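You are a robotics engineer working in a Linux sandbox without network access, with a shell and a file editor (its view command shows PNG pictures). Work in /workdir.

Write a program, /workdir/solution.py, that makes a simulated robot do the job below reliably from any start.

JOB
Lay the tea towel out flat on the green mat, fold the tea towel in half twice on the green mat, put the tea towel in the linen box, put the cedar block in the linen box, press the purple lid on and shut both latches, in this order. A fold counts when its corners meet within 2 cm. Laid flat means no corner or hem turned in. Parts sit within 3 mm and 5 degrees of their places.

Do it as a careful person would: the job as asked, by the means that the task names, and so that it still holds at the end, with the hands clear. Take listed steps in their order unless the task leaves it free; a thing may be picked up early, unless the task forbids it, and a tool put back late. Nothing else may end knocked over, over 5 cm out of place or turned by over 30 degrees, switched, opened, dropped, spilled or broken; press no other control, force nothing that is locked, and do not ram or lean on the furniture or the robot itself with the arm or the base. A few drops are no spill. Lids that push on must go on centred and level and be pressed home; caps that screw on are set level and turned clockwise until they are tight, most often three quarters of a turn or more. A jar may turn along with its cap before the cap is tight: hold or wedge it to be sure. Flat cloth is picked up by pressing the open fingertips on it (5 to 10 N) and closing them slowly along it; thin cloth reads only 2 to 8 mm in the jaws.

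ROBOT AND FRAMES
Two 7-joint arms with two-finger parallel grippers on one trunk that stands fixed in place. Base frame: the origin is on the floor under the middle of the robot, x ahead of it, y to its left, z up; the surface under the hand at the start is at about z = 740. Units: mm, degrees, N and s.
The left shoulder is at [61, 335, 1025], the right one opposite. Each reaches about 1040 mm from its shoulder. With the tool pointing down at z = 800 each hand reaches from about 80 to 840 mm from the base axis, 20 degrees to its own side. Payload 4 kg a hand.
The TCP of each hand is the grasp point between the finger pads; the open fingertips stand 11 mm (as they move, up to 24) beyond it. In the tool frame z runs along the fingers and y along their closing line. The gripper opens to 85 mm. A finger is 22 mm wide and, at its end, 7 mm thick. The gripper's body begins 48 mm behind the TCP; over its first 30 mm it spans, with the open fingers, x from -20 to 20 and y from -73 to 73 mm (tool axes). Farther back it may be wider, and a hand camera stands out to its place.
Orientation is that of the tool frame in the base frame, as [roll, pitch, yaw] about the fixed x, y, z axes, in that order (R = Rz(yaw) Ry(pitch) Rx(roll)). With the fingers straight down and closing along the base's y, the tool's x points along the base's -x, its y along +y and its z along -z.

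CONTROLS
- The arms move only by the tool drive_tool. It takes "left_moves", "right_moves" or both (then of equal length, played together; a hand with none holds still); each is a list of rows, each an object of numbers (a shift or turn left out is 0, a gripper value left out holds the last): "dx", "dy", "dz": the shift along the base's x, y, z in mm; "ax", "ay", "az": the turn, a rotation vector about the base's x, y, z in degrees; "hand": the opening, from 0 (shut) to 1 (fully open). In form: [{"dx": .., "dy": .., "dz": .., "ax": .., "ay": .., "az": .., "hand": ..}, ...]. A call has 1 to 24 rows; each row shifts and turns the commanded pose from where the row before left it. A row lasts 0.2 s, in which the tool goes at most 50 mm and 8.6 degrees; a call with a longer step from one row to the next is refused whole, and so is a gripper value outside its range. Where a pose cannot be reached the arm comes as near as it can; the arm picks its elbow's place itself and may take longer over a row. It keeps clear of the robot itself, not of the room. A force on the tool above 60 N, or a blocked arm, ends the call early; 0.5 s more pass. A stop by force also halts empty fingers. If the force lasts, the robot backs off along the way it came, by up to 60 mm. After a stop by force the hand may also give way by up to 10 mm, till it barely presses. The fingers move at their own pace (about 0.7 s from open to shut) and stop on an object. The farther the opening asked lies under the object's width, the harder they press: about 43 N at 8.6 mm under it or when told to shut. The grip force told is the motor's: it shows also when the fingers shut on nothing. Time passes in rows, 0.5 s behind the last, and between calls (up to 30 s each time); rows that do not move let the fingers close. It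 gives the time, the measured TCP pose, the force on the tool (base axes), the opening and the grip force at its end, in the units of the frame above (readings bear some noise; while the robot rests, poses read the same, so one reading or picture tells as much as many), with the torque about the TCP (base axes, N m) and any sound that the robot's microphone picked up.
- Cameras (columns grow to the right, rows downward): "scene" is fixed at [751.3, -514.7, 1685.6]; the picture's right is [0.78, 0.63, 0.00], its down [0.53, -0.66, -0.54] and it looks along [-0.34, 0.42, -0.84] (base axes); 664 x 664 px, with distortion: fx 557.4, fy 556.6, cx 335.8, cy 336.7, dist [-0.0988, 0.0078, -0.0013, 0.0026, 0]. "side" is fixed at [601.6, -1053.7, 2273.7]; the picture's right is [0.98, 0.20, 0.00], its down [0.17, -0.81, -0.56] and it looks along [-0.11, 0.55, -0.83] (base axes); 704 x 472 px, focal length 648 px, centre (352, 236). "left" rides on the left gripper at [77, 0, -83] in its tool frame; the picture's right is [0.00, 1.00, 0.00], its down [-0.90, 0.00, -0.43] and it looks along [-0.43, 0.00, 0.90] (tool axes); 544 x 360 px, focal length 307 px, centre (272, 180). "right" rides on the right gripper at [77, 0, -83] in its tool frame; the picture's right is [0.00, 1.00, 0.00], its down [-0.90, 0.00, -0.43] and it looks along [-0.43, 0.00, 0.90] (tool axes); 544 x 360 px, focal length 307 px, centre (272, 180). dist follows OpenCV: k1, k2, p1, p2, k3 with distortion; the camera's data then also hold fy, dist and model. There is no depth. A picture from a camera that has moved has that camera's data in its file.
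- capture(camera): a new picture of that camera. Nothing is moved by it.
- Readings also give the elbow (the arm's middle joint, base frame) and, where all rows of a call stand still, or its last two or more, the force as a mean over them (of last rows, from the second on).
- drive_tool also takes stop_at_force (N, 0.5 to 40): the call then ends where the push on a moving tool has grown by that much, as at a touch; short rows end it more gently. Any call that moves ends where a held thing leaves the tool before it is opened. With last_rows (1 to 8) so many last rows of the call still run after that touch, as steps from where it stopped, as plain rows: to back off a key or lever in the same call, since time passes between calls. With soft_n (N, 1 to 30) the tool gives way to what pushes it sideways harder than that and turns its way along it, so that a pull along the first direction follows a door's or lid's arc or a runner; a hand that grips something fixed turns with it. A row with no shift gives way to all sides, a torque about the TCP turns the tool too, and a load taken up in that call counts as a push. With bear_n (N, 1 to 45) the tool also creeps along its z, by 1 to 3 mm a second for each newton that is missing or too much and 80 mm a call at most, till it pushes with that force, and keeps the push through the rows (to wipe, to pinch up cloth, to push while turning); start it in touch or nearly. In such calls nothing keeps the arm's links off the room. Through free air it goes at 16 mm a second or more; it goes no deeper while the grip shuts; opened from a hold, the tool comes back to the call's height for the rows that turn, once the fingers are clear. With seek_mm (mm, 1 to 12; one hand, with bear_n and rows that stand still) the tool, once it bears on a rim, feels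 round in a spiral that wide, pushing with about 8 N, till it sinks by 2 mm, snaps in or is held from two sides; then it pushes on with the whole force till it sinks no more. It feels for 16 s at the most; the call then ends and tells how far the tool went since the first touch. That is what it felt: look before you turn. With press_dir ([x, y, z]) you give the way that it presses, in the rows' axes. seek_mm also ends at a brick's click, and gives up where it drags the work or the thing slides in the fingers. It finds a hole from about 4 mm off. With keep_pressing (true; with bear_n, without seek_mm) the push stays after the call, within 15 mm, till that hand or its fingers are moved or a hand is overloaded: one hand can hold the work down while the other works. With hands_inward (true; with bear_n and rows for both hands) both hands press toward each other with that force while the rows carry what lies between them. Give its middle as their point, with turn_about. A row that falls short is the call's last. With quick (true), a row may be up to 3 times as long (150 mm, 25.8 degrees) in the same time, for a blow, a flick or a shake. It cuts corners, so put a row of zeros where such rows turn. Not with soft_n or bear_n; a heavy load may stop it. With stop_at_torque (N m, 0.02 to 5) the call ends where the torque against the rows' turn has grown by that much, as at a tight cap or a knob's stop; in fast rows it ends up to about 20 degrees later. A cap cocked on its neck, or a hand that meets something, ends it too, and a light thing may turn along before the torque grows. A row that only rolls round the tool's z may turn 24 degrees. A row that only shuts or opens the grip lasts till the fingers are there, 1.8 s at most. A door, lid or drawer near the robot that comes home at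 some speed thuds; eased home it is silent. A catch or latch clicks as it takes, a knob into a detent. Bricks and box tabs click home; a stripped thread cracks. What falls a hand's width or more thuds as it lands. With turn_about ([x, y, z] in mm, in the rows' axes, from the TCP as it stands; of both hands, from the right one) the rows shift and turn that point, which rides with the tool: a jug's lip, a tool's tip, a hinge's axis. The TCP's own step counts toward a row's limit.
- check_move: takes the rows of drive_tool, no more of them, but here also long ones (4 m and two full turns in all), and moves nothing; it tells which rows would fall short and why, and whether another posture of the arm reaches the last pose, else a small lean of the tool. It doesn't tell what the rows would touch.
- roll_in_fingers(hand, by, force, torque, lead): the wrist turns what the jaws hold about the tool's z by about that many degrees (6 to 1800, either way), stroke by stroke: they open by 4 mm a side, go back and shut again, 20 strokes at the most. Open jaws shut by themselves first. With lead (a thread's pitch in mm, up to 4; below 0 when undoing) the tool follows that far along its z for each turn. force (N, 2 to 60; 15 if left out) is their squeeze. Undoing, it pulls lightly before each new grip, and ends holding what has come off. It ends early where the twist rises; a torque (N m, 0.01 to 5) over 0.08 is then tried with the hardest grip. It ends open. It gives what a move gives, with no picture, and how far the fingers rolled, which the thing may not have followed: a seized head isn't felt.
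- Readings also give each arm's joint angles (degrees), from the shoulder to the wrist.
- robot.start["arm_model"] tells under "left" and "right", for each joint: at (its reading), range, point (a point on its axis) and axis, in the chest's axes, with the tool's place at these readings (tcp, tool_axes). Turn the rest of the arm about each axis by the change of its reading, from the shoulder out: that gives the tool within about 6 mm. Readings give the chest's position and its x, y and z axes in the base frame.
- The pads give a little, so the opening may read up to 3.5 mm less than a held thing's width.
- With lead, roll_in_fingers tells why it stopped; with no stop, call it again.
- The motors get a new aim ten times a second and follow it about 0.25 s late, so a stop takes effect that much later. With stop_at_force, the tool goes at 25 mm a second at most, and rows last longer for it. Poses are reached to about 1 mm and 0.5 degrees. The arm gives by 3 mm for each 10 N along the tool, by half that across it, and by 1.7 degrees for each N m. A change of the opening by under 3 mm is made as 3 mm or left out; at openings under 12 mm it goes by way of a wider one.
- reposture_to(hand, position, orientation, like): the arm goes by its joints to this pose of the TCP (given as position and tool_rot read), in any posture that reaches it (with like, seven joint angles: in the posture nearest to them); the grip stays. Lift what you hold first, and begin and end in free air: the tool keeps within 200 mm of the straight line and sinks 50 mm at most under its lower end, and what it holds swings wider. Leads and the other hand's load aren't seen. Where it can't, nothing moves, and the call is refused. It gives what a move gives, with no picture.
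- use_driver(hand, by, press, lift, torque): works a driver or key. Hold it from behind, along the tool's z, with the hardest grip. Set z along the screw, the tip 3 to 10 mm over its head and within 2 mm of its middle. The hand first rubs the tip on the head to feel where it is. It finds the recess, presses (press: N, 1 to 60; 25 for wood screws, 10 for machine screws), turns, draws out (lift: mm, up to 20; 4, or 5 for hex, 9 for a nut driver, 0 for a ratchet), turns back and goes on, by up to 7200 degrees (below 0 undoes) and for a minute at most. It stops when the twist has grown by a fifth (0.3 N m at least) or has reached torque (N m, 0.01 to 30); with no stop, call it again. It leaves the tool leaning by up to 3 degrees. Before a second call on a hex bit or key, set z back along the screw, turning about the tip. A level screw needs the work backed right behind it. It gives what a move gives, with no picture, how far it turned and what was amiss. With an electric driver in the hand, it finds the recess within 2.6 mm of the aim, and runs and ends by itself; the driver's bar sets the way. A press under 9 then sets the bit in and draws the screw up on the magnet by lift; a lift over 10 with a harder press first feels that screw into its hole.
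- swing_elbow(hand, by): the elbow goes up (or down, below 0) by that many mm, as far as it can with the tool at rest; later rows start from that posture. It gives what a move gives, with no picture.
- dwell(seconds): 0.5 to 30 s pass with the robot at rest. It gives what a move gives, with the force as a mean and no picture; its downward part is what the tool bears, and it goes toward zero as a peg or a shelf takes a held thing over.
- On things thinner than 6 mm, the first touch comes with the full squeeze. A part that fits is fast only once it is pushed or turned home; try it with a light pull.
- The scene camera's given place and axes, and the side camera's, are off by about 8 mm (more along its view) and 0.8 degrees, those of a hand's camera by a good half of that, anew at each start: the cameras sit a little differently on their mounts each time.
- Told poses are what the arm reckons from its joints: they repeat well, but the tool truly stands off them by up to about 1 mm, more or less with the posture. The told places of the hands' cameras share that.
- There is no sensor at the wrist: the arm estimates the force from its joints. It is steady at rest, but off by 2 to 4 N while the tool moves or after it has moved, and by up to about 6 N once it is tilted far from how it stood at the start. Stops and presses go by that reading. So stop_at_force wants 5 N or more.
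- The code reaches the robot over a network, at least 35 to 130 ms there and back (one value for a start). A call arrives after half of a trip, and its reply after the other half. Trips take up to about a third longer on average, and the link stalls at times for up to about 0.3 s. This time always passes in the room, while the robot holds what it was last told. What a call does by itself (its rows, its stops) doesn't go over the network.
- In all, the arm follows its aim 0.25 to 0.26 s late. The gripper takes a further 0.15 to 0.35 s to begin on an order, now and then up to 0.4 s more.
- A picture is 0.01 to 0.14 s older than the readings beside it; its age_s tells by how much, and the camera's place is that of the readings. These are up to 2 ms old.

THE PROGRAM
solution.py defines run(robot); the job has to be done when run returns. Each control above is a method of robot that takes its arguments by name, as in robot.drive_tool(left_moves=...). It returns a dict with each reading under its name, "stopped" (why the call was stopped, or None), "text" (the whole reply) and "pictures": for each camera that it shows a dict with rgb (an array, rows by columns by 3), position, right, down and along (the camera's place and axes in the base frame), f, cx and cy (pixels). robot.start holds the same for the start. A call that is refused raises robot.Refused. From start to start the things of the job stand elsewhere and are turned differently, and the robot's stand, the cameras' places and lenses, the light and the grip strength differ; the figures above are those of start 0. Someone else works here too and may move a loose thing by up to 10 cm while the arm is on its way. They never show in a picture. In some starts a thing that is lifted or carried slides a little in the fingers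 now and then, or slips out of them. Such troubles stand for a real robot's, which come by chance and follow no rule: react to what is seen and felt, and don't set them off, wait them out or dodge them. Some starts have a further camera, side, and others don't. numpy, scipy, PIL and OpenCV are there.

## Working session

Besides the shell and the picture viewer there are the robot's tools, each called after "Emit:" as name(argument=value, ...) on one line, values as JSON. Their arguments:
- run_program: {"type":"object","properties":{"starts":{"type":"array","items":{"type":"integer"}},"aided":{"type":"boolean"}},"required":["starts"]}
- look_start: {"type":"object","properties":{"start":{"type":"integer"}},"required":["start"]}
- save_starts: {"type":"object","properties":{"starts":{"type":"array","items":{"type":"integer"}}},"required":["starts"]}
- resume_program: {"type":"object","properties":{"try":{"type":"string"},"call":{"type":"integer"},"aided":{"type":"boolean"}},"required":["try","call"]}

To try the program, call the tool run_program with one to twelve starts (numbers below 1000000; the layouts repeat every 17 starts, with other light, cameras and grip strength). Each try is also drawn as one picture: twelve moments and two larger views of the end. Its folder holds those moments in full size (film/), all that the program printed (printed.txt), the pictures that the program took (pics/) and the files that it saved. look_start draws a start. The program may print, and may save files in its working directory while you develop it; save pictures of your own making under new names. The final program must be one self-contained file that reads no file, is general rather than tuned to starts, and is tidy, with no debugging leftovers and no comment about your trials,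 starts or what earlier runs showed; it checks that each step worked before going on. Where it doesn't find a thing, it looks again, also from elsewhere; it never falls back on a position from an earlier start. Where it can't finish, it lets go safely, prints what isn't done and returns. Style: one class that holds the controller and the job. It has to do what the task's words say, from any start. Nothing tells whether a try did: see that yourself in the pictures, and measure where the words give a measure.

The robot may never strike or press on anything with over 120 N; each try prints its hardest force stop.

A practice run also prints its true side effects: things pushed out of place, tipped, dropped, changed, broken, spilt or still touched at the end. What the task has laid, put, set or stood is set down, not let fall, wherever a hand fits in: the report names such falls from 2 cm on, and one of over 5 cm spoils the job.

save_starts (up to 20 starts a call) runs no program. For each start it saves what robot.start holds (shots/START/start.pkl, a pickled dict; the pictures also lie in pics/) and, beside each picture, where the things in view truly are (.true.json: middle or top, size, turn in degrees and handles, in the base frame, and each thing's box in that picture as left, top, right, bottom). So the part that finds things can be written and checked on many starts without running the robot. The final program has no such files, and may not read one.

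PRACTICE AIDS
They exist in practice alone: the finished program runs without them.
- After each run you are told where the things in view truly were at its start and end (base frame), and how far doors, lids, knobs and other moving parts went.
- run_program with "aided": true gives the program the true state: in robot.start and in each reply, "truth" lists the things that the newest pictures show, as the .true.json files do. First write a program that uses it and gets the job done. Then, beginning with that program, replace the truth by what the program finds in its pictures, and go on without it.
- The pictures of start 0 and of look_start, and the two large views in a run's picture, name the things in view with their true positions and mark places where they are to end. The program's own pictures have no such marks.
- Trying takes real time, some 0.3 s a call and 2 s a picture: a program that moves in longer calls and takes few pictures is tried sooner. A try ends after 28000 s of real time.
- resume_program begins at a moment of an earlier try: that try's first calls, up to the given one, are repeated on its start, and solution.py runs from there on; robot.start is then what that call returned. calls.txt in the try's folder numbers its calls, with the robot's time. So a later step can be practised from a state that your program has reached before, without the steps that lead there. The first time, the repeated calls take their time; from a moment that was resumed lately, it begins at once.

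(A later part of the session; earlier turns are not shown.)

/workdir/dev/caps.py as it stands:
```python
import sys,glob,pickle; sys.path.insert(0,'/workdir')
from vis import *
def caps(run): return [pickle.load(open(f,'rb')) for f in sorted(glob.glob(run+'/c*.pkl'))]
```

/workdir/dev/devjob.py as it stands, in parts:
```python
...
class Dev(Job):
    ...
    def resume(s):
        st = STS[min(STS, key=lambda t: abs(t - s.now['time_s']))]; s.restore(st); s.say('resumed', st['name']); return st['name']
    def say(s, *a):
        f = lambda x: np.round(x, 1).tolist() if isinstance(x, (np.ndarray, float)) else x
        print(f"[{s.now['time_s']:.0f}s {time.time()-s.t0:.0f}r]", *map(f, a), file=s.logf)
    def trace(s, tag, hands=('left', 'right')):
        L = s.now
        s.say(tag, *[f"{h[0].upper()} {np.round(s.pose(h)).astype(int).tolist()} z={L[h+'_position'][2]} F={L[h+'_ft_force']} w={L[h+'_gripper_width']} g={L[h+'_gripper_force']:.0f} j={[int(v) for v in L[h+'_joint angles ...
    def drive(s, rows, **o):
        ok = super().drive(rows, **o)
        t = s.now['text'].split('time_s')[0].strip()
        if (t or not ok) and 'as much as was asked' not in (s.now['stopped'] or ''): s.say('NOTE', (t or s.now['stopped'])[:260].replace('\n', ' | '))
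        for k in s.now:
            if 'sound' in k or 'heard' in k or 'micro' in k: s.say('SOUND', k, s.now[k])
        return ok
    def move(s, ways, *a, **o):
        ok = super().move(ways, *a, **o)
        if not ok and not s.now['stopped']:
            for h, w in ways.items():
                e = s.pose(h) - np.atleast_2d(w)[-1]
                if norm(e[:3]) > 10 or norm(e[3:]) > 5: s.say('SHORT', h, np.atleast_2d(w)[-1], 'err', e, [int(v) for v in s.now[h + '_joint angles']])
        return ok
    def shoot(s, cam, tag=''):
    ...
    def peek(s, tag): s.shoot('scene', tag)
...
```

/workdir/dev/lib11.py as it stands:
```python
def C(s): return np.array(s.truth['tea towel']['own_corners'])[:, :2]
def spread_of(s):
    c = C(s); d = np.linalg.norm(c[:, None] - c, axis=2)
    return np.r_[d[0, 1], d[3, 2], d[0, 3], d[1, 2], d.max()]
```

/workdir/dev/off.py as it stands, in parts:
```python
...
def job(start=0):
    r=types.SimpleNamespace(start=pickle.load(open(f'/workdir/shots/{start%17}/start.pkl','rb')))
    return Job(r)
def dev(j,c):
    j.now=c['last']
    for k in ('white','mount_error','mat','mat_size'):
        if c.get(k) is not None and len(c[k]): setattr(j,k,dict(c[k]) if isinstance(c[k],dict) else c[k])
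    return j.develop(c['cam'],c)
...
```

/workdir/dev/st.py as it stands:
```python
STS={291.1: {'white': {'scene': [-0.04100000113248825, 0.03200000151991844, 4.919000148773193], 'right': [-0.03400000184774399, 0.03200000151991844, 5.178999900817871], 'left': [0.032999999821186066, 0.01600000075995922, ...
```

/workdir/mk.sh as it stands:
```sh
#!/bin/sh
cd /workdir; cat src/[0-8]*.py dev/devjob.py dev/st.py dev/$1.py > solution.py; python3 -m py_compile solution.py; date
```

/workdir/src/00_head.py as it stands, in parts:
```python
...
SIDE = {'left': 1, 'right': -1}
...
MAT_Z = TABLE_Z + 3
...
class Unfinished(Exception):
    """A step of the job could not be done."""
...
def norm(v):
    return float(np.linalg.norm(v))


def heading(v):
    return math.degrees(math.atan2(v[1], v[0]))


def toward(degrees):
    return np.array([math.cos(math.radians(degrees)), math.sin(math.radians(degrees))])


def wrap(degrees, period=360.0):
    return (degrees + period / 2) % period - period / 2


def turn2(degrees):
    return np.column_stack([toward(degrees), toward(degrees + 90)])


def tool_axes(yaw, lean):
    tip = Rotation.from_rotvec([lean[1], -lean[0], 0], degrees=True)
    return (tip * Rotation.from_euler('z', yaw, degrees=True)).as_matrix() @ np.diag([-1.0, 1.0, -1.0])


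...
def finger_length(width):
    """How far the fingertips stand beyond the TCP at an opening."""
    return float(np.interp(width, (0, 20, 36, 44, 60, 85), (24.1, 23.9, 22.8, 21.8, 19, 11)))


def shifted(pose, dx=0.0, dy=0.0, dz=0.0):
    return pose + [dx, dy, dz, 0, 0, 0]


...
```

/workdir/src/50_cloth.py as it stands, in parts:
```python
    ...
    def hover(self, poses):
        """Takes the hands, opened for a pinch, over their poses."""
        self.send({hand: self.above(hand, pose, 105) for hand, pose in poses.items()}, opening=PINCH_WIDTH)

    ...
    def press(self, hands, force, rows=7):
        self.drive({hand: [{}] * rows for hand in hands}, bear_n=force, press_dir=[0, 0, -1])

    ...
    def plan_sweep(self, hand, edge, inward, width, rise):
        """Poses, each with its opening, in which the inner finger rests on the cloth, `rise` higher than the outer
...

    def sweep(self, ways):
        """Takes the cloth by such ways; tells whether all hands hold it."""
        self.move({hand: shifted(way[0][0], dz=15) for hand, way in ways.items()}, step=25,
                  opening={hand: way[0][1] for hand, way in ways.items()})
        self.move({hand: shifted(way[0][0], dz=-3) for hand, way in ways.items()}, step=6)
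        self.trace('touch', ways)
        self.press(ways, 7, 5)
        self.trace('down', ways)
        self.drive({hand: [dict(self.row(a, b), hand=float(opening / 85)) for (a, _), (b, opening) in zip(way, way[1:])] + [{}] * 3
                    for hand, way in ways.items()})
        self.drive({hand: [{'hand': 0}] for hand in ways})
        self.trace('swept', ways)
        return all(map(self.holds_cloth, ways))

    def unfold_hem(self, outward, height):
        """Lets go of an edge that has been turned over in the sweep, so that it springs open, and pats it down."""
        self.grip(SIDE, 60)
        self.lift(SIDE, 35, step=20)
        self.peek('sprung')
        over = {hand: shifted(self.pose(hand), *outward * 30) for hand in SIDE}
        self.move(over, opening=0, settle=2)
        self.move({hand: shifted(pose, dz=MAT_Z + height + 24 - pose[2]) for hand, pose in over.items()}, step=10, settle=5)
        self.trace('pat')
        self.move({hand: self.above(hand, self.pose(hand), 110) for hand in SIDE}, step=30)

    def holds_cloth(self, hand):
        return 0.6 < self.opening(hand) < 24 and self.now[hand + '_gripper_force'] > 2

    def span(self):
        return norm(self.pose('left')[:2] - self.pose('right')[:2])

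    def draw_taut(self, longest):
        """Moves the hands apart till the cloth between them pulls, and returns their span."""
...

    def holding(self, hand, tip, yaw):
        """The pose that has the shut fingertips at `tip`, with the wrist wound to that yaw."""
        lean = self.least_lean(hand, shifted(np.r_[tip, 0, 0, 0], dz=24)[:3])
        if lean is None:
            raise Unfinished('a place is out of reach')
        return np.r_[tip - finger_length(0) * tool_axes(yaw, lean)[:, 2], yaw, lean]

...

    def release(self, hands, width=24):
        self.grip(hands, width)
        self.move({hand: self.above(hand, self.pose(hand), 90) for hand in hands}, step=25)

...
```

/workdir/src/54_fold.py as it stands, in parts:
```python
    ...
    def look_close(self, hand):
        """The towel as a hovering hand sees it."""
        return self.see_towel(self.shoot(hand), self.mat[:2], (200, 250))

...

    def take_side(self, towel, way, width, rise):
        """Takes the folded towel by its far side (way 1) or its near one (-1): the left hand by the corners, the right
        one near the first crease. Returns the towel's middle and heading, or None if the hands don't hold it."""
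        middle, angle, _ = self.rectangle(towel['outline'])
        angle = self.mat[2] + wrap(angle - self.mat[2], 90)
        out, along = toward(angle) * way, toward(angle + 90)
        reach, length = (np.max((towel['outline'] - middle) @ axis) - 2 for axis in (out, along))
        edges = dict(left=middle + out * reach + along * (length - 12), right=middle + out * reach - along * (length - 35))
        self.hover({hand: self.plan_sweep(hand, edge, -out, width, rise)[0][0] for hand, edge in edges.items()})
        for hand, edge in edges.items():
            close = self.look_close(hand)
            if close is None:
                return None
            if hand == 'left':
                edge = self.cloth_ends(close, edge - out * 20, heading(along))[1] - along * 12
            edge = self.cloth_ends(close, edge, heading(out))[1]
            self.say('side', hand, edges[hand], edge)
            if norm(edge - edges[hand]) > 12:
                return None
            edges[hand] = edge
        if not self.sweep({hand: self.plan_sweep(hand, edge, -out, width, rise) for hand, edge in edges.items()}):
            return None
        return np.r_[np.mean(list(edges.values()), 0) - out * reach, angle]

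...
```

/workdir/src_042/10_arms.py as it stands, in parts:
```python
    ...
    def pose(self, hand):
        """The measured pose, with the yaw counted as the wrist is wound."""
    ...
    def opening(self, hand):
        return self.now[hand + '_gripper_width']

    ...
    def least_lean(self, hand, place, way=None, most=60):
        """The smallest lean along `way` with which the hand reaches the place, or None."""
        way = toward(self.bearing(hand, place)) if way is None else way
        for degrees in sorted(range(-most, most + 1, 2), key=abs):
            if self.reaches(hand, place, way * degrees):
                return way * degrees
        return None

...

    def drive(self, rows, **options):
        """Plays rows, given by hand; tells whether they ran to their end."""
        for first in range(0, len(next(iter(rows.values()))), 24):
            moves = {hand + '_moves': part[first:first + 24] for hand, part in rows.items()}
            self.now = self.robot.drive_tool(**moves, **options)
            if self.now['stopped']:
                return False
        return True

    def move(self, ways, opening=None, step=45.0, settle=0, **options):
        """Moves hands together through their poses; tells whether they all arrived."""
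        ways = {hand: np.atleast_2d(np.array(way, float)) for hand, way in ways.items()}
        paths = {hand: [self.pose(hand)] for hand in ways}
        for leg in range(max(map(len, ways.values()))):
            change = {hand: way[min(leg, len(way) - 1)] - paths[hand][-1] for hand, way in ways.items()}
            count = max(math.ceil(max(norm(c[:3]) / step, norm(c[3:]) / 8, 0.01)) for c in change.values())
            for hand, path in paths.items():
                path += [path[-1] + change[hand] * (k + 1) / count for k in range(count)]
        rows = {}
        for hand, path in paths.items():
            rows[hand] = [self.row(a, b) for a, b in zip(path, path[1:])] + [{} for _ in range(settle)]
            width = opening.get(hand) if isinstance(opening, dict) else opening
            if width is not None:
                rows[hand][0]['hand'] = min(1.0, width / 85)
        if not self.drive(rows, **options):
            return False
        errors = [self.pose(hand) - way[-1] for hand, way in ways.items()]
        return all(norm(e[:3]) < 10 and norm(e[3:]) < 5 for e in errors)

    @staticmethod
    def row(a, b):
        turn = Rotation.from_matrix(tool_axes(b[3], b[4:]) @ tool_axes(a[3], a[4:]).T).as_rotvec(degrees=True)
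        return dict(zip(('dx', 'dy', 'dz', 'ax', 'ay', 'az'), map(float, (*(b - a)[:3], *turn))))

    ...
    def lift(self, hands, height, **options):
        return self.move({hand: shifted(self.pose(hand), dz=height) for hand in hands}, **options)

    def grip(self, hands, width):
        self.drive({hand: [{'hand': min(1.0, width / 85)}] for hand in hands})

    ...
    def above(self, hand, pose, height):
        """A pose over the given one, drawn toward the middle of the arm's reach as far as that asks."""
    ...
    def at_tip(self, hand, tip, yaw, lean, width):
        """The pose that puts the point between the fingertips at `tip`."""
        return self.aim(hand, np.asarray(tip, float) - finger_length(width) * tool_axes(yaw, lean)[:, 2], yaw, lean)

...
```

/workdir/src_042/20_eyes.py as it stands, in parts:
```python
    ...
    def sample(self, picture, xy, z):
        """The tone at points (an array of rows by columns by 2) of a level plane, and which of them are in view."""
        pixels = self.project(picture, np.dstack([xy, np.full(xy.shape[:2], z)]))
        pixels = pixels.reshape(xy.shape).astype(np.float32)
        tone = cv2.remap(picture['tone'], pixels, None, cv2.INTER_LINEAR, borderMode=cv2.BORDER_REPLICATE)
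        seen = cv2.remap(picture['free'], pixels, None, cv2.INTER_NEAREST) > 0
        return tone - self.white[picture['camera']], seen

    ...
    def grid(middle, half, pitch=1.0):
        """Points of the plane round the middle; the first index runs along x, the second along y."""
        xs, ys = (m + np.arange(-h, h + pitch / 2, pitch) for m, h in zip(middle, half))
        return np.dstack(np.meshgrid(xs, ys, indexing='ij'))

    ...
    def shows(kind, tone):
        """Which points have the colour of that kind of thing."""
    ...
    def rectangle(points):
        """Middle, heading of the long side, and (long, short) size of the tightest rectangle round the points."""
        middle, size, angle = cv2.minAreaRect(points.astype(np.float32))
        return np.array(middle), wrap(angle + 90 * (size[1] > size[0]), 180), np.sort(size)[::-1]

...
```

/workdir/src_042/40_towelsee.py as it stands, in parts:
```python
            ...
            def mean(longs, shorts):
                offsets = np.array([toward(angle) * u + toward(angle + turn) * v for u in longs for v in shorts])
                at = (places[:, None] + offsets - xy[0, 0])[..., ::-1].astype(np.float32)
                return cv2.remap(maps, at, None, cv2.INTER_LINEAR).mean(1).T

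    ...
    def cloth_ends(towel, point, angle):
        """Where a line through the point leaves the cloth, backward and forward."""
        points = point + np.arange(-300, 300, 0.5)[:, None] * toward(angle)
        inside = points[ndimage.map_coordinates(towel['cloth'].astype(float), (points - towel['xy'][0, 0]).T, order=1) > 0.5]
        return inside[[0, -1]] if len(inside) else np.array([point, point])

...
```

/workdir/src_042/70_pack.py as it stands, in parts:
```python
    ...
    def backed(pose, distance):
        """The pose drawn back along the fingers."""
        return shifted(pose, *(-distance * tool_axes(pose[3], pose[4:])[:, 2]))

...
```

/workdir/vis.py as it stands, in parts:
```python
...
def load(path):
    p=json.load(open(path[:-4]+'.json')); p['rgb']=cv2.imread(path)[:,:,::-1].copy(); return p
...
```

```bash
cd /workdir && python3 - <<'E'
p='/workdir/src/10_arms.py'; t=open(p).read()
old=t[t.index("    def drive(self, rows"):t.index("    @staticmethod\n    def row(")]
new='''    def drive(self, rows, **options):
        """Plays rows, given by hand; tells whether nothing stopped them."""
        self.now = self.robot.drive_tool(**{hand + '_moves': part for hand, part in rows.items()}, **options)
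        return not self.now['stopped']

    def move(self, ways, opening=None, step=45.0, settle=0, **options):
        """Moves hands together through their poses; tells whether they all arrived."""
        ways = {hand: np.atleast_2d(np.array(way, float)) for hand, way in ways.items()}
        paths = {hand: [self.pose(hand)] for hand in ways}
        for leg in range(max(map(len, ways.values()))):
            change = {hand: way[min(leg, len(way) - 1)] - paths[hand][-1] for hand, way in ways.items()}
            count = max(math.ceil(max(norm(c[:3]) / step, norm(c[3:]) / 8, 0.01)) for c in change.values())
            for hand, path in paths.items():
                path += [path[-1] + change[hand] * (k + 1) / count for k in range(count)]
        for path in paths.values():
            path += [path[-1]] * settle
        for first in range(0, len(path) - 1, 24):
            parts = {hand: path[first:first + 25] for hand, path in paths.items()}
            rows = {hand: [self.row(a, b) for a, b in zip(part, part[1:])] for hand, part in parts.items()}
            for hand in rows:
                width = opening.get(hand) if isinstance(opening, dict) else opening
                if width is not None:
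                    rows[hand][0]['hand'] = min(1.0, width / 85)
            if not (self.drive(rows, **options) and all(self.is_at(hand, part[-1]) for hand, part in parts.items())):
                return False
        return True

    def is_at(self, hand, pose):
        error = self.pose(hand) - pose
        return norm(error[:3]) < 10 and norm(error[3:]) < 5

'''
t=t.replace(old,new); open(p,'w').write(t)

p='/workdir/src/50_cloth.py'; t=open(p).read()
old=t[t.index("    def unfold_hem("):t.index("    def holds_cloth(")]
new='''    def stroke_hem(self, outward):
        """Lets go of an edge that has been turned over in the sweep, so that it springs open, and strokes it flat."""
        self.grip(SIDE, 60)
        self.lift(SIDE, 35, step=20)
        self.peek('sprung')
        poses = {hand: self.pose(hand) for hand in SIDE}
        self.move(poses, opening=0, settle=3)
        self.move({hand: [shifted(pose, *outward * on, MAT_Z + finger_length(0) + z - pose[2])
                          for on, z in ((3, 10), (18, 9), (36, 8))] for hand, pose in poses.items()}, step=6)
        self.move({hand: self.above(hand, self.pose(hand), 110) for hand in SIDE}, step=30)

'''
t=t.replace(old,new)
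old=t[t.index("    def holding("):t.index("    def release(")]
new='''    def holding(self, hand, tip, yaw, lean=None):
        """The pose that has the shut fingertips at `tip`, with the wrist wound to that yaw."""
        if lean is None:
            lean = self.least_lean(hand, np.add(tip, [0, 0, finger_length(0)]))
        if lean is None:
            raise Unfinished('a place is out of reach')
        return np.r_[tip - finger_length(0) * tool_axes(yaw, lean)[:, 2], yaw, lean]

    def stations(self, yaws, line, course, origin=None, leans=None):
        """The poses of hands that carry cloth along a course. A station is x, y, z from the origin (an x, y and
        heading; the mat's by default); the left fingertips stand off it by half of `line`, the right ones by as much
        the other way."""
        origin = self.mat if origin is None else origin
        return {hand: [self.holding(hand, np.r_[origin[:2] + turn2(origin[2]) @ ([x, y] + SIDE[hand] * np.asarray(line) / 2), MAT_Z + z],
                                    yaw, leans and leans[hand]) for x, y, z in course] for hand, yaw in yaws.items()}

    def follow(self, ways, step):
        """Carries cloth through poses; hands that fall short go on from where they are. Tells whether they came
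        to the end with the cloth."""
        for _ in range(4):
            arrived = self.move(ways, step=step)
            if arrived or not all(map(self.holds_cloth, ways)):
                break
            hand, way = next(iter(ways.items()))
            place = self.pose(hand)[:3]
            detours = [norm(place - a[:3]) + norm(place - b[:3]) - norm(a[:3] - b[:3]) for a, b in zip(way, way[1:])]
            ahead = int(np.argmin(detours)) + 1 if detours and min(detours) < 15 else 0
            ways = {hand: way[ahead:] for hand, way in ways.items()}
        return arrived and all(map(self.holds_cloth, ways))

    def carry(self, yaws, line, course, step=35, origin=None):
        return self.follow(self.stations(yaws, line, course, origin), step)

'''
t=t.replace(old,new)
t=t.replace("        self.trace('touch', ways)\n","")
open(p,'w').write(t)

p='/workdir/src/54_fold.py'; t=open(p).read()
old=t[t.index("    def take_side("):]
new='''    def take_side(self, towel, width, rise):
        """Takes the folded towel by its near side: the left hand at the open end, the right one near the first crease.
        Returns the place on that side midway between the hands, with the towel's heading; None if they don't hold it."""
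        middle, angle, _ = self.rectangle(towel['outline'])
        angle = self.mat[2] + wrap(angle - self.mat[2], 90)
        inward, along = toward(angle), toward(angle + 90)
        reach, length = (np.max((towel['outline'] - middle) @ axis) - 2 for axis in (inward, along))
        edges = dict(left=middle - inward * reach + along * (length - 12), right=middle - inward * reach - along * (length - 32))
        self.hover({hand: self.plan_sweep(hand, edge, inward, width, rise)[0][0] for hand, edge in edges.items()})
        for hand, edge in edges.items():
            close = self.look_close(hand)
            if close is None:
                return None
            if hand == 'left':
                edge = self.cloth_ends(close, edge + inward * 20, heading(along))[1] - along * 12
            edge = self.cloth_ends(close, edge, angle)[0]
            self.say('side', hand, edges[hand], edge)
            if norm(edge - edges[hand]) > 12:
                return None
            edges[hand] = edge
        if not self.sweep({hand: self.plan_sweep(hand, edge, inward, width, rise) for hand, edge in edges.items()}):
            return None
        return np.r_[np.mean(list(edges.values()), 0), angle]

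    def fold_sides(self, towel):
        """The second fold: the hands turn the near side over on to the far one. Tells whether they held it to the end."""
        origin = self.take_side(towel, 48, 2)
        if origin is None:
            return False
        origin[:2] += toward(origin[2]) * (self.rectangle(towel['outline'])[2][0] / 2 - 2)
        yaws, line = {hand: self.pose(hand)[3] for hand in SIDE}, (0, self.span())
        course = [(-95, 0, 25), (-60, 0, 65), (0, 0, 80), (55, 0, 60), (85, 0, 28), (97, 0, 12)]
        if not self.carry(yaws, line, course, step=14, origin=origin):
            return False
        self.stroke_hem(toward(origin[2]))
        return True

    def pack_towel(self, towel, box):
        """Takes the folded towel by its last crease, turns it to lie along the box, and draws it down on to the box's
        floor, so that the loose edges trail. Tells whether the hands held it to the end."""
        origin = self.take_side(towel, 46, 3)
        if origin is None:
            return False
        yaws, span = {hand: self.pose(hand)[3] for hand in SIDE}, self.span()
        self.shoot('left', 'swept'); self.shoot('right', 'swept')
        if not self.carry(yaws, (0, span), [(40, 0, 25), (55, 0, 65), (90, 0, 105), (110, 0, 150)], step=20, origin=origin):
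            return False
        start, end = np.r_[origin[:2] + toward(origin[2]) * 110, origin[2]], np.r_[box[:2] + turn2(box[2]) @ [-10, 190], box[2] + 90]
        leans = dict(left=toward(box[2] - 90) * 22, right=toward(box[2] + 90) * 8)
        ways = {hand: [] for hand in SIDE}
        for share in np.linspace(0, 1, 6)[1:]:
            there = start + (end - start) * share
            poses = self.stations({hand: yaw + there[2] - start[2] for hand, yaw in yaws.items()}, (0, span),
                                  [(0, 0, 150 + 40 * share)], there, {hand: lean * share for hand, lean in leans.items()})
            ways = {hand: way + poses[hand] for hand, way in ways.items()}
        course = [(y, 10, z) for y, z in ((78, 190), (72, 125), (20, 100), (-5, 72), (-24, 45), (-36, 11))]
        down = self.stations({hand: way[-1][3] for hand, way in ways.items()}, (0, span), course, box + [0, 0, 90], leans)
        if not self.follow({hand: way + down[hand][:1] for hand, way in ways.items()}, 25):
            return False
        self.peek('over'); self.trace('over')
        if not self.follow({hand: way[1:] for hand, way in down.items()}, 15):
            return False
        self.trace('in'); self.peek('in'); self.shoot('right', 'in')
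        self.grip(SIDE, 44)
        self.move({hand: [self.backed(self.pose(hand), 45), self.above(hand, self.backed(self.pose(hand), 45), 70)] for hand in SIDE}, step=20)
        return True
'''
t=t.replace(old,new); open(p,'w').write(t)

p='/workdir/dev/devjob.py'; t=open(p).read()
t=t.replace("""[int(v) for v in s.now[h + '_joint angles']])
        return ok""","""[int(v) for v in s.now[h + '_joint angles']], s.pose(h))
            s.say('TEXT', [l[:200] for l in s.now['text'].split(chr(10)) if not l.startswith(('left_', 'right_', 'time_s', 'chest', 'truth'))][:3])
        return ok""")
open(p,'w').write(t)
E
grep -n "self.drive(" src/*.py | cut -c1-170; ./mk.sh e48
```

```text
src/10_arms.py:75:            if not (self.drive(rows, **options) and all(self.is_at(hand, part[-1]) for hand, part in parts.items())):
src/10_arms.py:99:        self.drive({hand: [{'hand': min(1.0, width / 85)}] for hand in hands})
src/50_cloth.py:43:        self.drive({hand: [{}] * rows for hand in hands}, bear_n=force, press_dir=[0, 0, -1])
src/50_cloth.py:49:                self.drive({hand: [{'hand': 0}] for hand in hands})
src/50_cloth.py:59:        self.drive({hand: rows + [{}] * 3 for hand in poses})
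src/50_cloth.py:94:        self.drive({hand: [dict(self.row(a, b), hand=float(opening / 85)) for (a, _), (b, opening) in zip(way, way[1:])] + [{}] * 3
src/50_cloth.py:96:        self.drive({hand: [{'hand': 0}] for hand in ways})
src/52_spread.py:188:        self.drive({hand: [{'dx': float(ahead[0] * on), 'dy': float(ahead[1] * on + side * on / 30), 'hand': width / 85}
src/52_spread.py:245:        self.drive({hand: [{'dx': float(dx) / count, 'dy': float(dy) / count}] * count + [{}] for hand, (dx, dy) in shifts.items()},
src/75_lid.py:88:        self.drive({hand: [{}] * 12}, bear_n=32, press_dir=[0, 0, -1])
src/75_lid.py:151:        self.drive({hand: [{}] * 10}, bear_n=26, press_dir=[0, 0, -1], keep_pressing=True)
src/75_lid.py:159:            self.drive({hand: [{}] * 4}, bear_n=6, press_dir=inward)
src/75_lid.py:161:            self.drive({hand: rise}, bear_n=6, press_dir=inward)
src/75_lid.py:163:            self.drive({hand: [{}] * 6}, bear_n=14, press_dir=inward)
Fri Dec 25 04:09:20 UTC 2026
```

Emit:
resume_program(try="043_start35", call=136, aided=true)

```text
start 35: the program ran to its end; ended at 333 s after 22 calls; force stops 0; side effects: none; picture: runs/049_start35/film.png
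truly, at the start (base frame, mm): tea towel middle [680.0, -32.0, 763.0], its own corners [[689.0, 81.0, 742.0], [627.0, -49.0, 741.0], [682.0, -138.0, 741.0], [767.0, 14.0, 742.0]], 20% lying open; green mat top [440.0, 30.0, 743.0], turned -90.0 degrees; linen box top [475.0, -318.0, 744.0], turned -180.0 degrees; cedar block middle [641.0, 254.0, 749.0], turned -107.0 degrees; linen box lid middle [440.0, 388.0, 749.0], turned -180.0 degrees; linen box middle [475.0, -318.0, 775.0], turned -180.0 degrees; linen box right latch middle [312.0, -318.0, 784.0], turned to 118.0 degrees (shut 0.0, open 120.0); linen box left latch middle [639.0, -318.0, 784.0], turned to 118.0 degrees (shut 0.0, open 120.0); tennis ball middle [700.0, -206.0, 778.0], turned 95.0 degrees; ball dish middle [700.0, -206.0, 755.0], turned -85.0 degrees
truly, at the end (base frame, mm): tea towel middle [499.0, 9.0, 749.0], its own corners [[525.0, 110.0, 761.0], [390.0, 8.0, 745.0], [579.0, 108.0, 744.0], [570.0, 109.0, 746.0]], 28% lying open; green mat top [440.0, 30.0, 743.0], turned -90.0 degrees; linen box top [475.0, -318.0, 744.0], turned -180.0 degrees; cedar block middle [641.0, 254.0, 749.0], turned -107.0 degrees; linen box lid middle [440.0, 388.0, 749.0], turned -180.0 degrees; linen box middle [475.0, -318.0, 775.0], turned -180.0 degrees; linen box left latch middle [639.0, -318.0, 784.0], turned to 118.0 degrees (shut 0.0, open 120.0); linen box right latch middle [312.0, -318.0, 784.0], turned to 118.0 degrees (shut 0.0, open 120.0); pawn middle [445.0, 777.0, 760.0], turned -83.0 degrees; tennis ball middle [700.0, -206.0, 778.0], turned 95.0 degrees; die middle [502.0, 777.0, 751.0], turned -85.0 degrees; ball dish middle [700.0, -206.0, 755.0], turned -85.0 degrees; pawn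 middle [445.0, 833.0, 760.0], turned -97.0 degrees; dice shaker middle [565.0, 777.0, 760.0], turned -87.0 degrees; counter tub middle [502.0, 833.0, 757.0], turned -92.0 degrees; yellow t-shirt middle [775.0, -584.0, 776.0], its own corners (two of the hem, then the upper outer ends) [[706.0, -586.0, 745.0], [763.0, -584.0, 745.0], [803.0, -681.0, 745.0], [714.0, -505.0, 750.0]], the middle of its top edge [882.0, -599.0, 746.0], 21% lying open
truly, parts that move: linen box right latch turns from 0 (shut) to 120 (open) degrees: 118 at the start, 118 to 118 on the way, 118 at the end; linen box left latch turns from 0 (shut) to 120 (open) degrees: 118 at the start, 118 to 118 on the way, 118 at the end
```

```bash
cd /workdir; cut -c1-290 runs/049_start35/log.txt | sed -E 's/j=\[[^]]*\]//g'; python3 dev/t_f.py 049 35 sprung,ironed,look_at_mat,swept,up,over,in,look_at 360 4 resumed
```

```text
[291s 0r] resumed 043_start35:23
[291s 1r] cap 1 left run [[299,110,746],[304,110,744],[581,111,744],[572,113,745]] 0.5 754.0
[296s 9r] cap 2 left look_close [[299,110,746],[304,110,744],[581,111,744],[572,113,745]] 0.5 754.0
[296s 9r] side left [299.3, 99.6] [298.3, 99.1]
[296s 10r] cap 3 right look_close [[299,110,746],[304,110,744],[581,111,744],[572,113,745]] 0.5 754.0
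[296s 11r] side right [300.7, -55.6] [302.2, -55.6]
[301s 27r] down L [318,100,765,91,2,0] z=765.3 F=[-0.4,0.1,7.9] w=48.8 g=2  R [322,-55,765,-270,2,0] z=765.2 F=[-1.3,0.8,7.0] w=48.4 g=0  
[304s 46r] swept L [336,98,769,90,6,-1] z=768.7 F=[-3.6,-0.8,11.2] w=4.0 g=14  R [342,-54,768,-270,6,1] z=768.4 F=[-2.3,1.5,6.9] w=8.4 g=5  
[312s 90r] cap 4 scene sprung [[522,114,762],[390,8,746],[579,108,744],[570,109,746]] 0.3 777.0
[319s 115r] STEP F2 True
[322s 122r] cap 5 left look_at_mat [[525,110,761],[390,8,745],[579,108,744],[570,109,746]] 0.3 776.0
[322s 123r] RES2 [169.2, 9.1, 45.0, 213.8, 213.8] [486.0, 10.5] 89.7 [205.5, 188.5] 31096.0
[327s 132r] cap 6 left look_close [[525,110,761],[390,8,745],[579,108,744],[570,109,746]] 0.3 776.0
[327s 132r] side left [394.2, 99.8] [406.3, 33.2]
[327s 132r] STEP IN False
[333s 146r] cap 7 right look_at [[525,110,761],[390,8,745],[579,108,744],[570,109,746]] 0.3 776.0
[333s 146r] RES3 [169.2, 9.1, 45.0, 213.8, 213.8]/workdir/dev/t_f.py:23: RuntimeWarning: divide by zero encountered in scalar divide
  im=np.clip(im*(190/np.percentile(im,92)),0,255).astype(np.uint8); cv2.putText(im,f"{s}:{i} {c['tag']}",(3,14),0,.45,(255,255,0),1); row.append(im)
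/workdir/dev/t_f.py:23: RuntimeWarning: invalid value encountered in multiply
  im=np.clip(im*(190/np.percentile(im,92)),0,255).astype(np.uint8); cv2.putText(im,f"{s}:{i} {c['tag']}",(3,14),0,.45,(255,255,0),1); row.append(im)
/workdir/dev/t_f.py:23: RuntimeWarning: invalid value encountered in cast
  im=np.clip(im*(190/np.percentile(im,92)),0,255).astype(np.uint8); cv2.putText(im,f"{s}:{i} {c['tag']}",(3,14),0,.45,(255,255,0),1); row.append(im)
```

View /workdir/v/a.png

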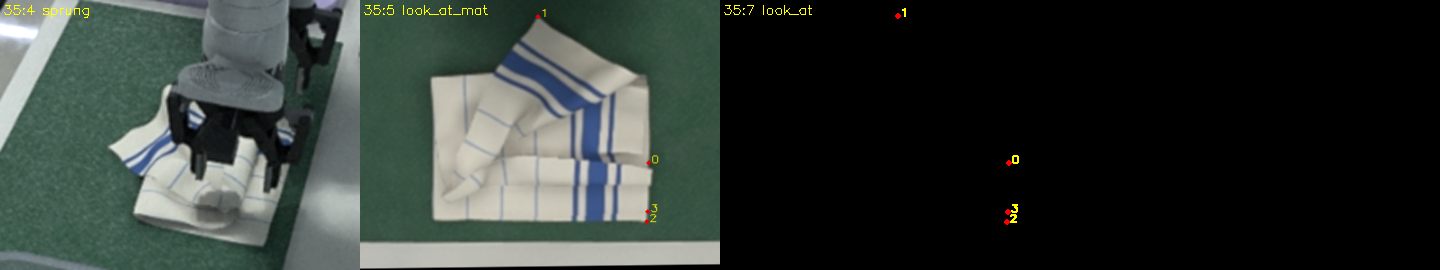

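```bash
cd /workdir
cat > dev/e51_.py <<'E'
def C3(s): return np.array(s.truth['tea towel']['own_corners']).astype(int)
def way_of(s, h, edge, inward, width, rise, yaw, dw=7):
    way = []
    for w in (*np.arange(width, 12, -dw), 0):
        tip = np.r_[edge + inward * (width - 4 - max(w, 6) / 2), MAT_Z + 3 + rise / 2]
        lean = inward * math.degrees(math.asin(rise / (max(w, 14) + 7)))
        way.append((s.at_tip(h, tip, yaw, lean, w), w))
    return way
def sweep2(s, ways, force):
    s.move({h: shifted(w[0][0], dz=15) for h, w in ways.items()}, step=25, opening={h: w[0][1] for h, w in ways.items()})
    s.move({h: shifted(w[0][0], dz=-4) for h, w in ways.items()}, step=6)
    s.press(ways, force, 5); z0 = [s.pose(h)[2] for h in ways]
    rows = {h: [r for (a, _), (b, w) in zip(way, way[1:]) for r in ({'hand': float(w / 85)}, s.row(a, b))] for h, way in ways.items()}
    t = s.now['time_s']; s.drive(rows)
    s.say('swept', np.array(z0), s.now['time_s'] - t, [s.opening(h) for h in ways], [s.force(h)[2] for h in ways])
def run(robot):
    s = Dev(robot); s.resume()
    try:
        s.shoot('scene'); first = True
        for rise, force in ((1.5, 12), (1.5, 12), (1.0, 12), (1.0, 12), (2, 12), (1.5, 7)):
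            c = C3(s)[:, :2]
            edges = dict(left=np.array([c[:2, 0].min(), c[:2, 1].min() - 12.]), right=np.array([c[2:, 0].max(), c[2:, 1].min() - 12.]))
            ways = dict(left=way_of(s, 'left', edges['left'], toward(0), 48, rise, 90), right=way_of(s, 'right', edges['right'], toward(180), 48, rise, -90))
            if first:
                for h in SIDE: s.hover({h: ways[h][0][0]})
                first = False
            s.say('TRY', rise, force); sweep2(s, ways, force); s.shoot('left', 'swept'); s.shoot('right', 'swept')
            s.move({h: shifted(s.pose(h), 8 * SIDE[h], 0, 30) for h in SIDE}, step=12); s.shoot('left', 'lifted'); s.shoot('right', 'lifted')
            s.move({h: shifted(s.pose(h), -8 * SIDE[h], 0, -22) for h in SIDE}, step=12)
            s.move({h: shifted(s.pose(h), -20 * SIDE[h], 0, 2) for h in SIDE}, step=6, opening=60, settle=3)
            s.move({h: shifted(s.pose(h), -25 * SIDE[h], 0, -2) for h in SIDE}, step=8)
            s.lift(SIDE, 40); s.shoot('left', 'back')
    except Exception:
        import traceback; s.say(traceback.format_exc()[-600:])
E
cat dev/lib11.py dev/e51_.py > dev/e51.py; ./mk.sh e51
```

```text
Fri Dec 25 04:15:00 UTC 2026
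```

Emit:
resume_program(try="043_start35", call=136, aided=true)

```text
start 35: the program ran to its end; ended at 421 s after 87 calls; force stops 0; side effects: none; picture: runs/050_start35/film.png
truly, at the start (base frame, mm): tea towel middle [680.0, -32.0, 763.0], its own corners [[689.0, 81.0, 742.0], [627.0, -49.0, 741.0], [682.0, -138.0, 741.0], [767.0, 14.0, 742.0]], 20% lying open; green mat top [440.0, 30.0, 743.0], turned -90.0 degrees; linen box top [475.0, -318.0, 744.0], turned -180.0 degrees; cedar block middle [641.0, 254.0, 749.0], turned -107.0 degrees; linen box lid middle [440.0, 388.0, 749.0], turned -180.0 degrees; linen box middle [475.0, -318.0, 775.0], turned -180.0 degrees; linen box right latch middle [312.0, -318.0, 784.0], turned to 118.0 degrees (shut 0.0, open 120.0); linen box left latch middle [639.0, -318.0, 784.0], turned to 118.0 degrees (shut 0.0, open 120.0); tennis ball middle [700.0, -206.0, 778.0], turned 95.0 degrees; ball dish middle [700.0, -206.0, 755.0], turned -85.0 degrees
truly, at the end (base frame, mm): tea towel middle [436.0, 32.0, 751.0], its own corners [[364.0, 119.0, 744.0], [357.0, 107.0, 748.0], [520.0, 118.0, 744.0], [536.0, 139.0, 757.0]], 41% lying open; green mat top [440.0, 30.0, 743.0], turned -90.0 degrees; linen box top [475.0, -318.0, 744.0], turned -180.0 degrees; cedar block middle [641.0, 254.0, 749.0], turned -107.0 degrees; linen box lid middle [440.0, 388.0, 749.0], turned -180.0 degrees; tennis ball middle [700.0, -206.0, 778.0], turned 95.0 degrees; ball dish middle [700.0, -206.0, 755.0], turned -85.0 degrees; linen box right latch middle [312.0, -318.0, 784.0], turned to 118.0 degrees (shut 0.0, open 120.0); linen box middle [475.0, -318.0, 775.0], turned -180.0 degrees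; linen box left latch middle [639.0, -318.0, 784.0], turned to 118.0 degrees (shut 0.0, open 120.0)
truly, parts that move: linen box right latch turns from 0 (shut) to 120 (open) degrees: 118 at the start, 118 to 118 on the way, 118 at the end; linen box left latch turns from 0 (shut) to 120 (open) degrees: 118 at the start, 118 to 118 on the way, 118 at the end
```

```bash
cd /workdir; grep -v -E "right (swept|lifted)" runs/050_start35/log.txt | cut -c1-190 | sed -E 's/np.float64//g'; python3 dev/t_f.py 050 35 swept,lifted 320 4 resumed
```

```text
[291s 0r] resumed 043_start35:23
[291s 2r] cap 1 scene run [[299,110,746],[304,110,744],[581,111,744],[572,113,745]] 0.5 754.0
[300s 17r] TRY 1.5 12
[310s 77r] swept [765.0, 765.5] 5.4 [2.8, 10.8] [(12.4), (9.7)]
[310s 79r] cap 2 left swept [[339,107,746],[337,107,744],[548,111,745],[550,109,766]] 0.5 767.0
[311s 95r] cap 4 left lifted [[348,108,771],[308,108,744],[573,111,744],[538,109,789]] 0.5 793.0
[317s 126r] cap 6 left back [[306,111,744],[308,111,744],[585,109,744],[563,116,745]] 0.5 760.0
[317s 126r] TRY 1.5 12
[331s 209r] swept [764.8, 765.8] 9.6 [3.6, 4.4] [(11.7), (9.4)]
[331s 211r] cap 7 left swept [[344,108,750],[345,111,745],[549,110,744],[547,117,762]] 0.4 773.0
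[333s 220r] cap 9 left lifted [[354,109,774],[355,112,769],[536,109,767],[536,116,784]] 0.4 798.0
[339s 248r] cap 11 left back [[309,105,744],[330,114,744],[551,109,744],[561,116,755]] 0.5 763.0
[339s 248r] TRY 1.0 12
[353s 314r] swept [765.0, 765.8] 9.5 [6.4, 4.4] [(14.1), (9.2)]
[353s 316r] cap 12 left swept [[345,107,748],[345,113,745],[527,109,745],[528,111,778]] 0.4 778.0
[354s 325r] cap 14 left lifted [[357,107,772],[358,114,769],[513,108,767],[514,111,801]] 0.4 801.0
[360s 357r] cap 16 left back [[311,103,744],[327,114,744],[530,111,744],[554,119,759]] 0.5 768.0
[360s 357r] TRY 1.0 12
[375s 434r] swept [764.8, 765.9] 9.9 [4.0, 4.8] [(14.3), (9.9)]
[375s 436r] cap 17 left swept [[348,101,745],[349,111,744],[520,112,745],[522,120,774]] 0.4 778.0
[376s 447r] cap 19 left lifted [[358,103,768],[360,112,768],[506,111,768],[508,120,799]] 0.4 801.0
[382s 476r] cap 21 left back [[330,103,744],[344,113,744],[519,115,744],[548,124,748]] 0.4 768.0
[382s 476r] TRY 2 12
[394s 544r] swept [766.0, 765.4] 6.5 [3.6, 3.2] [(10.4), (9.0)]
[394s 545r] cap 22 left swept [[367,104,744],[368,103,744],[512,116,745],[516,124,777]] 0.4 777.0
[395s 557r] cap 24 left lifted [[378,104,770],[378,103,770],[499,115,768],[503,124,800]] 0.4 800.0
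[400s 578r] cap 26 left back [[338,118,744],[359,107,744],[523,117,744],[538,127,764]] 0.4 773.0
[400s 578r] TRY 1.5 7
[415s 645r] swept [766.3, 765.8] 10.3 [4.8, 3.6] [(5.0), (6.1)]
[415s 646r] cap 27 left swept [[376,117,744],[377,106,757],[501,118,745],[518,129,772]] 0.4 789.0
[416s 656r] cap 29 left lifted [[383,117,770],[383,106,785],[494,116,771],[512,127,797]] 0.4 815.0
[421s 679r] cap 31 left back [[364,119,744],[357,107,748],[520,118,744],[536,139,757]] 0.4 777.0
```

View /workdir/v/a.png

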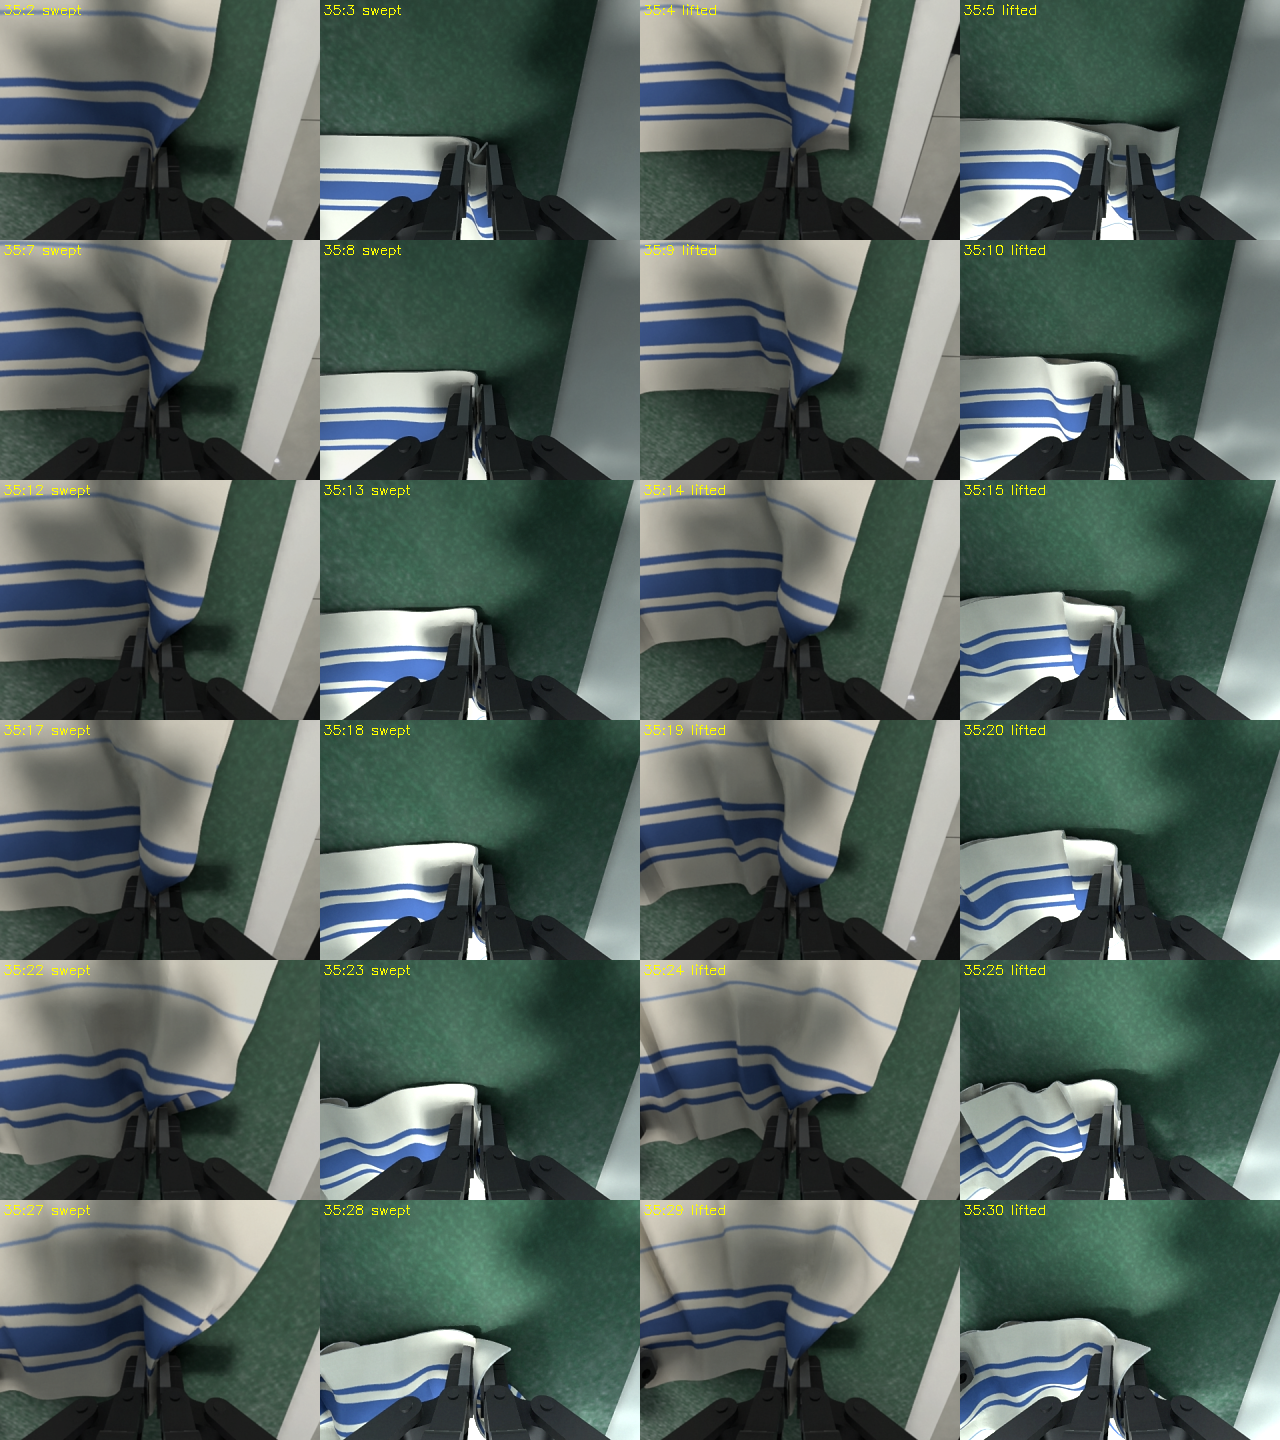

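```bash
cd /workdir
cat > dev/t2.py <<'E'
import sys; sys.path.insert(0,'/workdir/dev')
from off import *
import off
j=job(35)
for i,edge,a in ((4,(299,98),0),(5,(581,99),180),(9,(306,99),0),(10,(585,97),180),(14,(309,93),0),(15,(561,97),180),(19,(311,91),0)):
    c=pickle.load(open(f'runs/050_start35/c{i:03d}.pkl','rb')); p=dev(j,c)
    r=np.radians(a); R=np.array([[np.cos(r),-np.sin(r)],[np.sin(r),np.cos(r)]]); out=[]
    for cy in (-10,0,6):
      spot=np.array(edge)+j.grid((20,cy),(7,5))@R.T
      tone,seen=j.sample(p,spot,743); out.append((round(seen.mean(),2),round(j.shows('mat',tone)[seen].mean(),2) if seen.any() else None))
    print(i,out)
E
python3 dev/t2.py | sed 's/np.float64//g'
```

```text
4 [((1.0), (0.0)), ((1.0), (0.0)), ((1.0), (0.26))]
5 [((1.0), (0.68)), ((0.99), (0.0)), ((0.89), (0.0))]
9 [((1.0), (0.37)), ((1.0), (0.79)), ((1.0), (0.99))]
10 [((1.0), (1.0)), ((1.0), (1.0)), ((1.0), (1.0))]
14 [((1.0), (0.27)), ((1.0), (0.45)), ((1.0), (0.67))]
15 [((1.0), (1.0)), ((1.0), (1.0)), ((1.0), (1.0))]
19 [((1.0), (0.18)), ((1.0), (0.21)), ((1.0), (0.3))]
```

```bash
cd /workdir && python3 - <<'E'
p='/workdir/src/50_cloth.py'; t=open(p).read()
old=t[t.index("    def sweep(self"):t.index("    def stroke_hem(")]
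new='''    def sweep(self, ways):
        """Moves hands and fingers through such ways."""
        self.drive({hand: [dict(self.row(a, b), hand=float(opening / 85)) for (a, _), (b, opening) in zip(way, way[1:])] + [{}] * 3
                    for hand, way in ways.items()})
        for hand, way in ways.items():
            if abs(self.opening(hand) - way[-1][1]) > 13:
                self.grip([hand], way[-1][1])

    def gather_edge(self, edges, inward, width, rise):
        """Sweeps up an edge of several layers and lifts it a little. A hand that sees a layer stay on the mat
        sets its part back and sweeps again. Tells whether all layers came."""
        for depth in (0, 6, 3):
            ways = {hand: self.plan_sweep(hand, edge + inward * depth, inward, width, rise) for hand, edge in edges.items()}
            self.move({hand: shifted(way[0][0], dz=15) for hand, way in ways.items()}, step=25, opening=width)
            self.move({hand: shifted(way[0][0], dz=-3) for hand, way in ways.items()}, step=6)
            self.press(ways, 9, 5)
            self.sweep(ways)
            self.trace('swept', ways)
            self.move({hand: shifted(way[-1][0], *inward * 10, 28) for hand, way in ways.items()}, step=12)
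            edges = {hand: edge for hand, edge in edges.items() if not (self.holds_cloth(hand) and self.mat_shows(hand, edge + inward * 16))}
            if not edges:
                return True
            self.say('LAYER LEFT', list(edges))
            self.move({hand: shifted(ways[hand][-1][0], dz=3) for hand in edges}, step=12)
            self.sweep({hand: ways[hand][::-1] for hand in edges})
        return False

    def mat_shows(self, hand, place):
        tone, seen = self.sample(self.shoot(hand), self.grid(place, (6, 6)), MAT_Z)
        return np.mean(self.shows('mat', tone) | ~seen) > 0.5

'''
t=t.replace(old,new)
t=t.replace("""        self.grip(SIDE, 60)
        self.lift(SIDE, 35, step=20)""","""        self.grip(SIDE, 72)
        self.lift(SIDE, 45, step=20)""")
t=t.replace("((3, 10), (18, 9), (36, 8))","((6, 10), (25, 9), (48, 8))")
open(p,'w').write(t)
p='/workdir/src/54_fold.py'; t=open(p).read()
t=t.replace("""        if not self.sweep({hand: self.plan_sweep(hand, edge, inward, width, rise) for hand, edge in edges.items()}):""","""        if not self.gather_edge(edges, inward, width, rise):""")
t=t.replace("self.take_side(towel, 48, 2)","self.take_side(towel, 57, 1.7)")
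t=t.replace("[(-95, 0, 25), (-60, 0, 65), (0, 0, 80), (55, 0, 60), (85, 0, 28), (97, 0, 12)]","[(-72, 0, 35), (-50, 0, 60), (0, 0, 73), (50, 0, 55), (77, 0, 28), (88, 0, 12)]")
t=t.replace("""        self.shoot('left', 'swept'); self.shoot('right', 'swept')
""","").replace("[(40, 0, 25), (55, 0, 65)","[(55, 0, 45), (65, 0, 70)")
open(p,'w').write(t)
E
./mk.sh e48
```

```text
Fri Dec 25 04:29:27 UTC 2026
```

Emit:
resume_program(try="043_start35", call=136, aided=true)

```text
start 35: the program ran to its end; ended at 362 s after 40 calls; force stops 0; side effects: none; picture: runs/051_start35/film.png
truly, at the start (base frame, mm): tea towel middle [680.0, -32.0, 763.0], its own corners [[689.0, 81.0, 742.0], [627.0, -49.0, 741.0], [682.0, -138.0, 741.0], [767.0, 14.0, 742.0]], 20% lying open; green mat top [440.0, 30.0, 743.0], turned -90.0 degrees; linen box top [475.0, -318.0, 744.0], turned -180.0 degrees; cedar block middle [641.0, 254.0, 749.0], turned -107.0 degrees; linen box lid middle [440.0, 388.0, 749.0], turned -180.0 degrees; linen box middle [475.0, -318.0, 775.0], turned -180.0 degrees; linen box right latch middle [312.0, -318.0, 784.0], turned to 118.0 degrees (shut 0.0, open 120.0); linen box left latch middle [639.0, -318.0, 784.0], turned to 118.0 degrees (shut 0.0, open 120.0); tennis ball middle [700.0, -206.0, 778.0], turned 95.0 degrees; ball dish middle [700.0, -206.0, 755.0], turned -85.0 degrees
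truly, at the end (base frame, mm): tea towel middle [495.0, -318.0, 754.0], its own corners [[455.0, -245.0, 778.0], [391.0, -274.0, 750.0], [405.0, -253.0, 744.0], [458.0, -235.0, 761.0]], 25% lying open; green mat top [440.0, 30.0, 743.0], turned -90.0 degrees; linen box top [478.0, -322.0, 744.0], turned 177.0 degrees; cedar block middle [641.0, 254.0, 749.0], turned -107.0 degrees; linen box lid middle [440.0, 388.0, 749.0], turned -180.0 degrees; linen box middle [478.0, -322.0, 775.0], turned 177.0 degrees; linen box left latch middle [642.0, -331.0, 784.0], turned to 118.2 degrees (shut 0.0, open 120.0); linen box right latch middle [315.0, -314.0, 784.0], turned to 118.2 degrees (shut 0.0, open 120.0); pawn middle [445.0, 777.0, 760.0], turned -83.0 degrees; tennis ball middle [700.0, -206.0, 778.0], turned 95.0 degrees; die middle [502.0, 777.0, 751.0], turned -85.0 degrees; ball dish middle [700.0, -206.0, 755.0], turned -85.0 degrees; pawn middle [445.0, 833.0, 760.0], turned -97.0 degrees; dice shaker middle [565.0, 777.0, 760.0], turned -87.0 degrees; counter tub middle [502.0, 833.0, 757.0], turned -92.0 degrees; yellow t-shirt middle [775.0, -584.0, 776.0], its own corners (two of the hem, then the upper outer ends) [[706.0, -586.0, 745.0], [763.0, -584.0, 745.0], [803.0, -681.0, 745.0], [714.0, -505.0, 750.0]], the middle of its top edge [882.0, -599.0, 746.0], 21% lying open
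truly, parts that move: linen box right latch turns from 0 (shut) to 120 (open) degrees: 118 at the start, 118 to 118.2 on the way, 118.2 at the end; linen box left latch turns from 0 (shut) to 120 (open) degrees: 118 at the start, 118 to 118.2 on the way, 118.2 at the end
```

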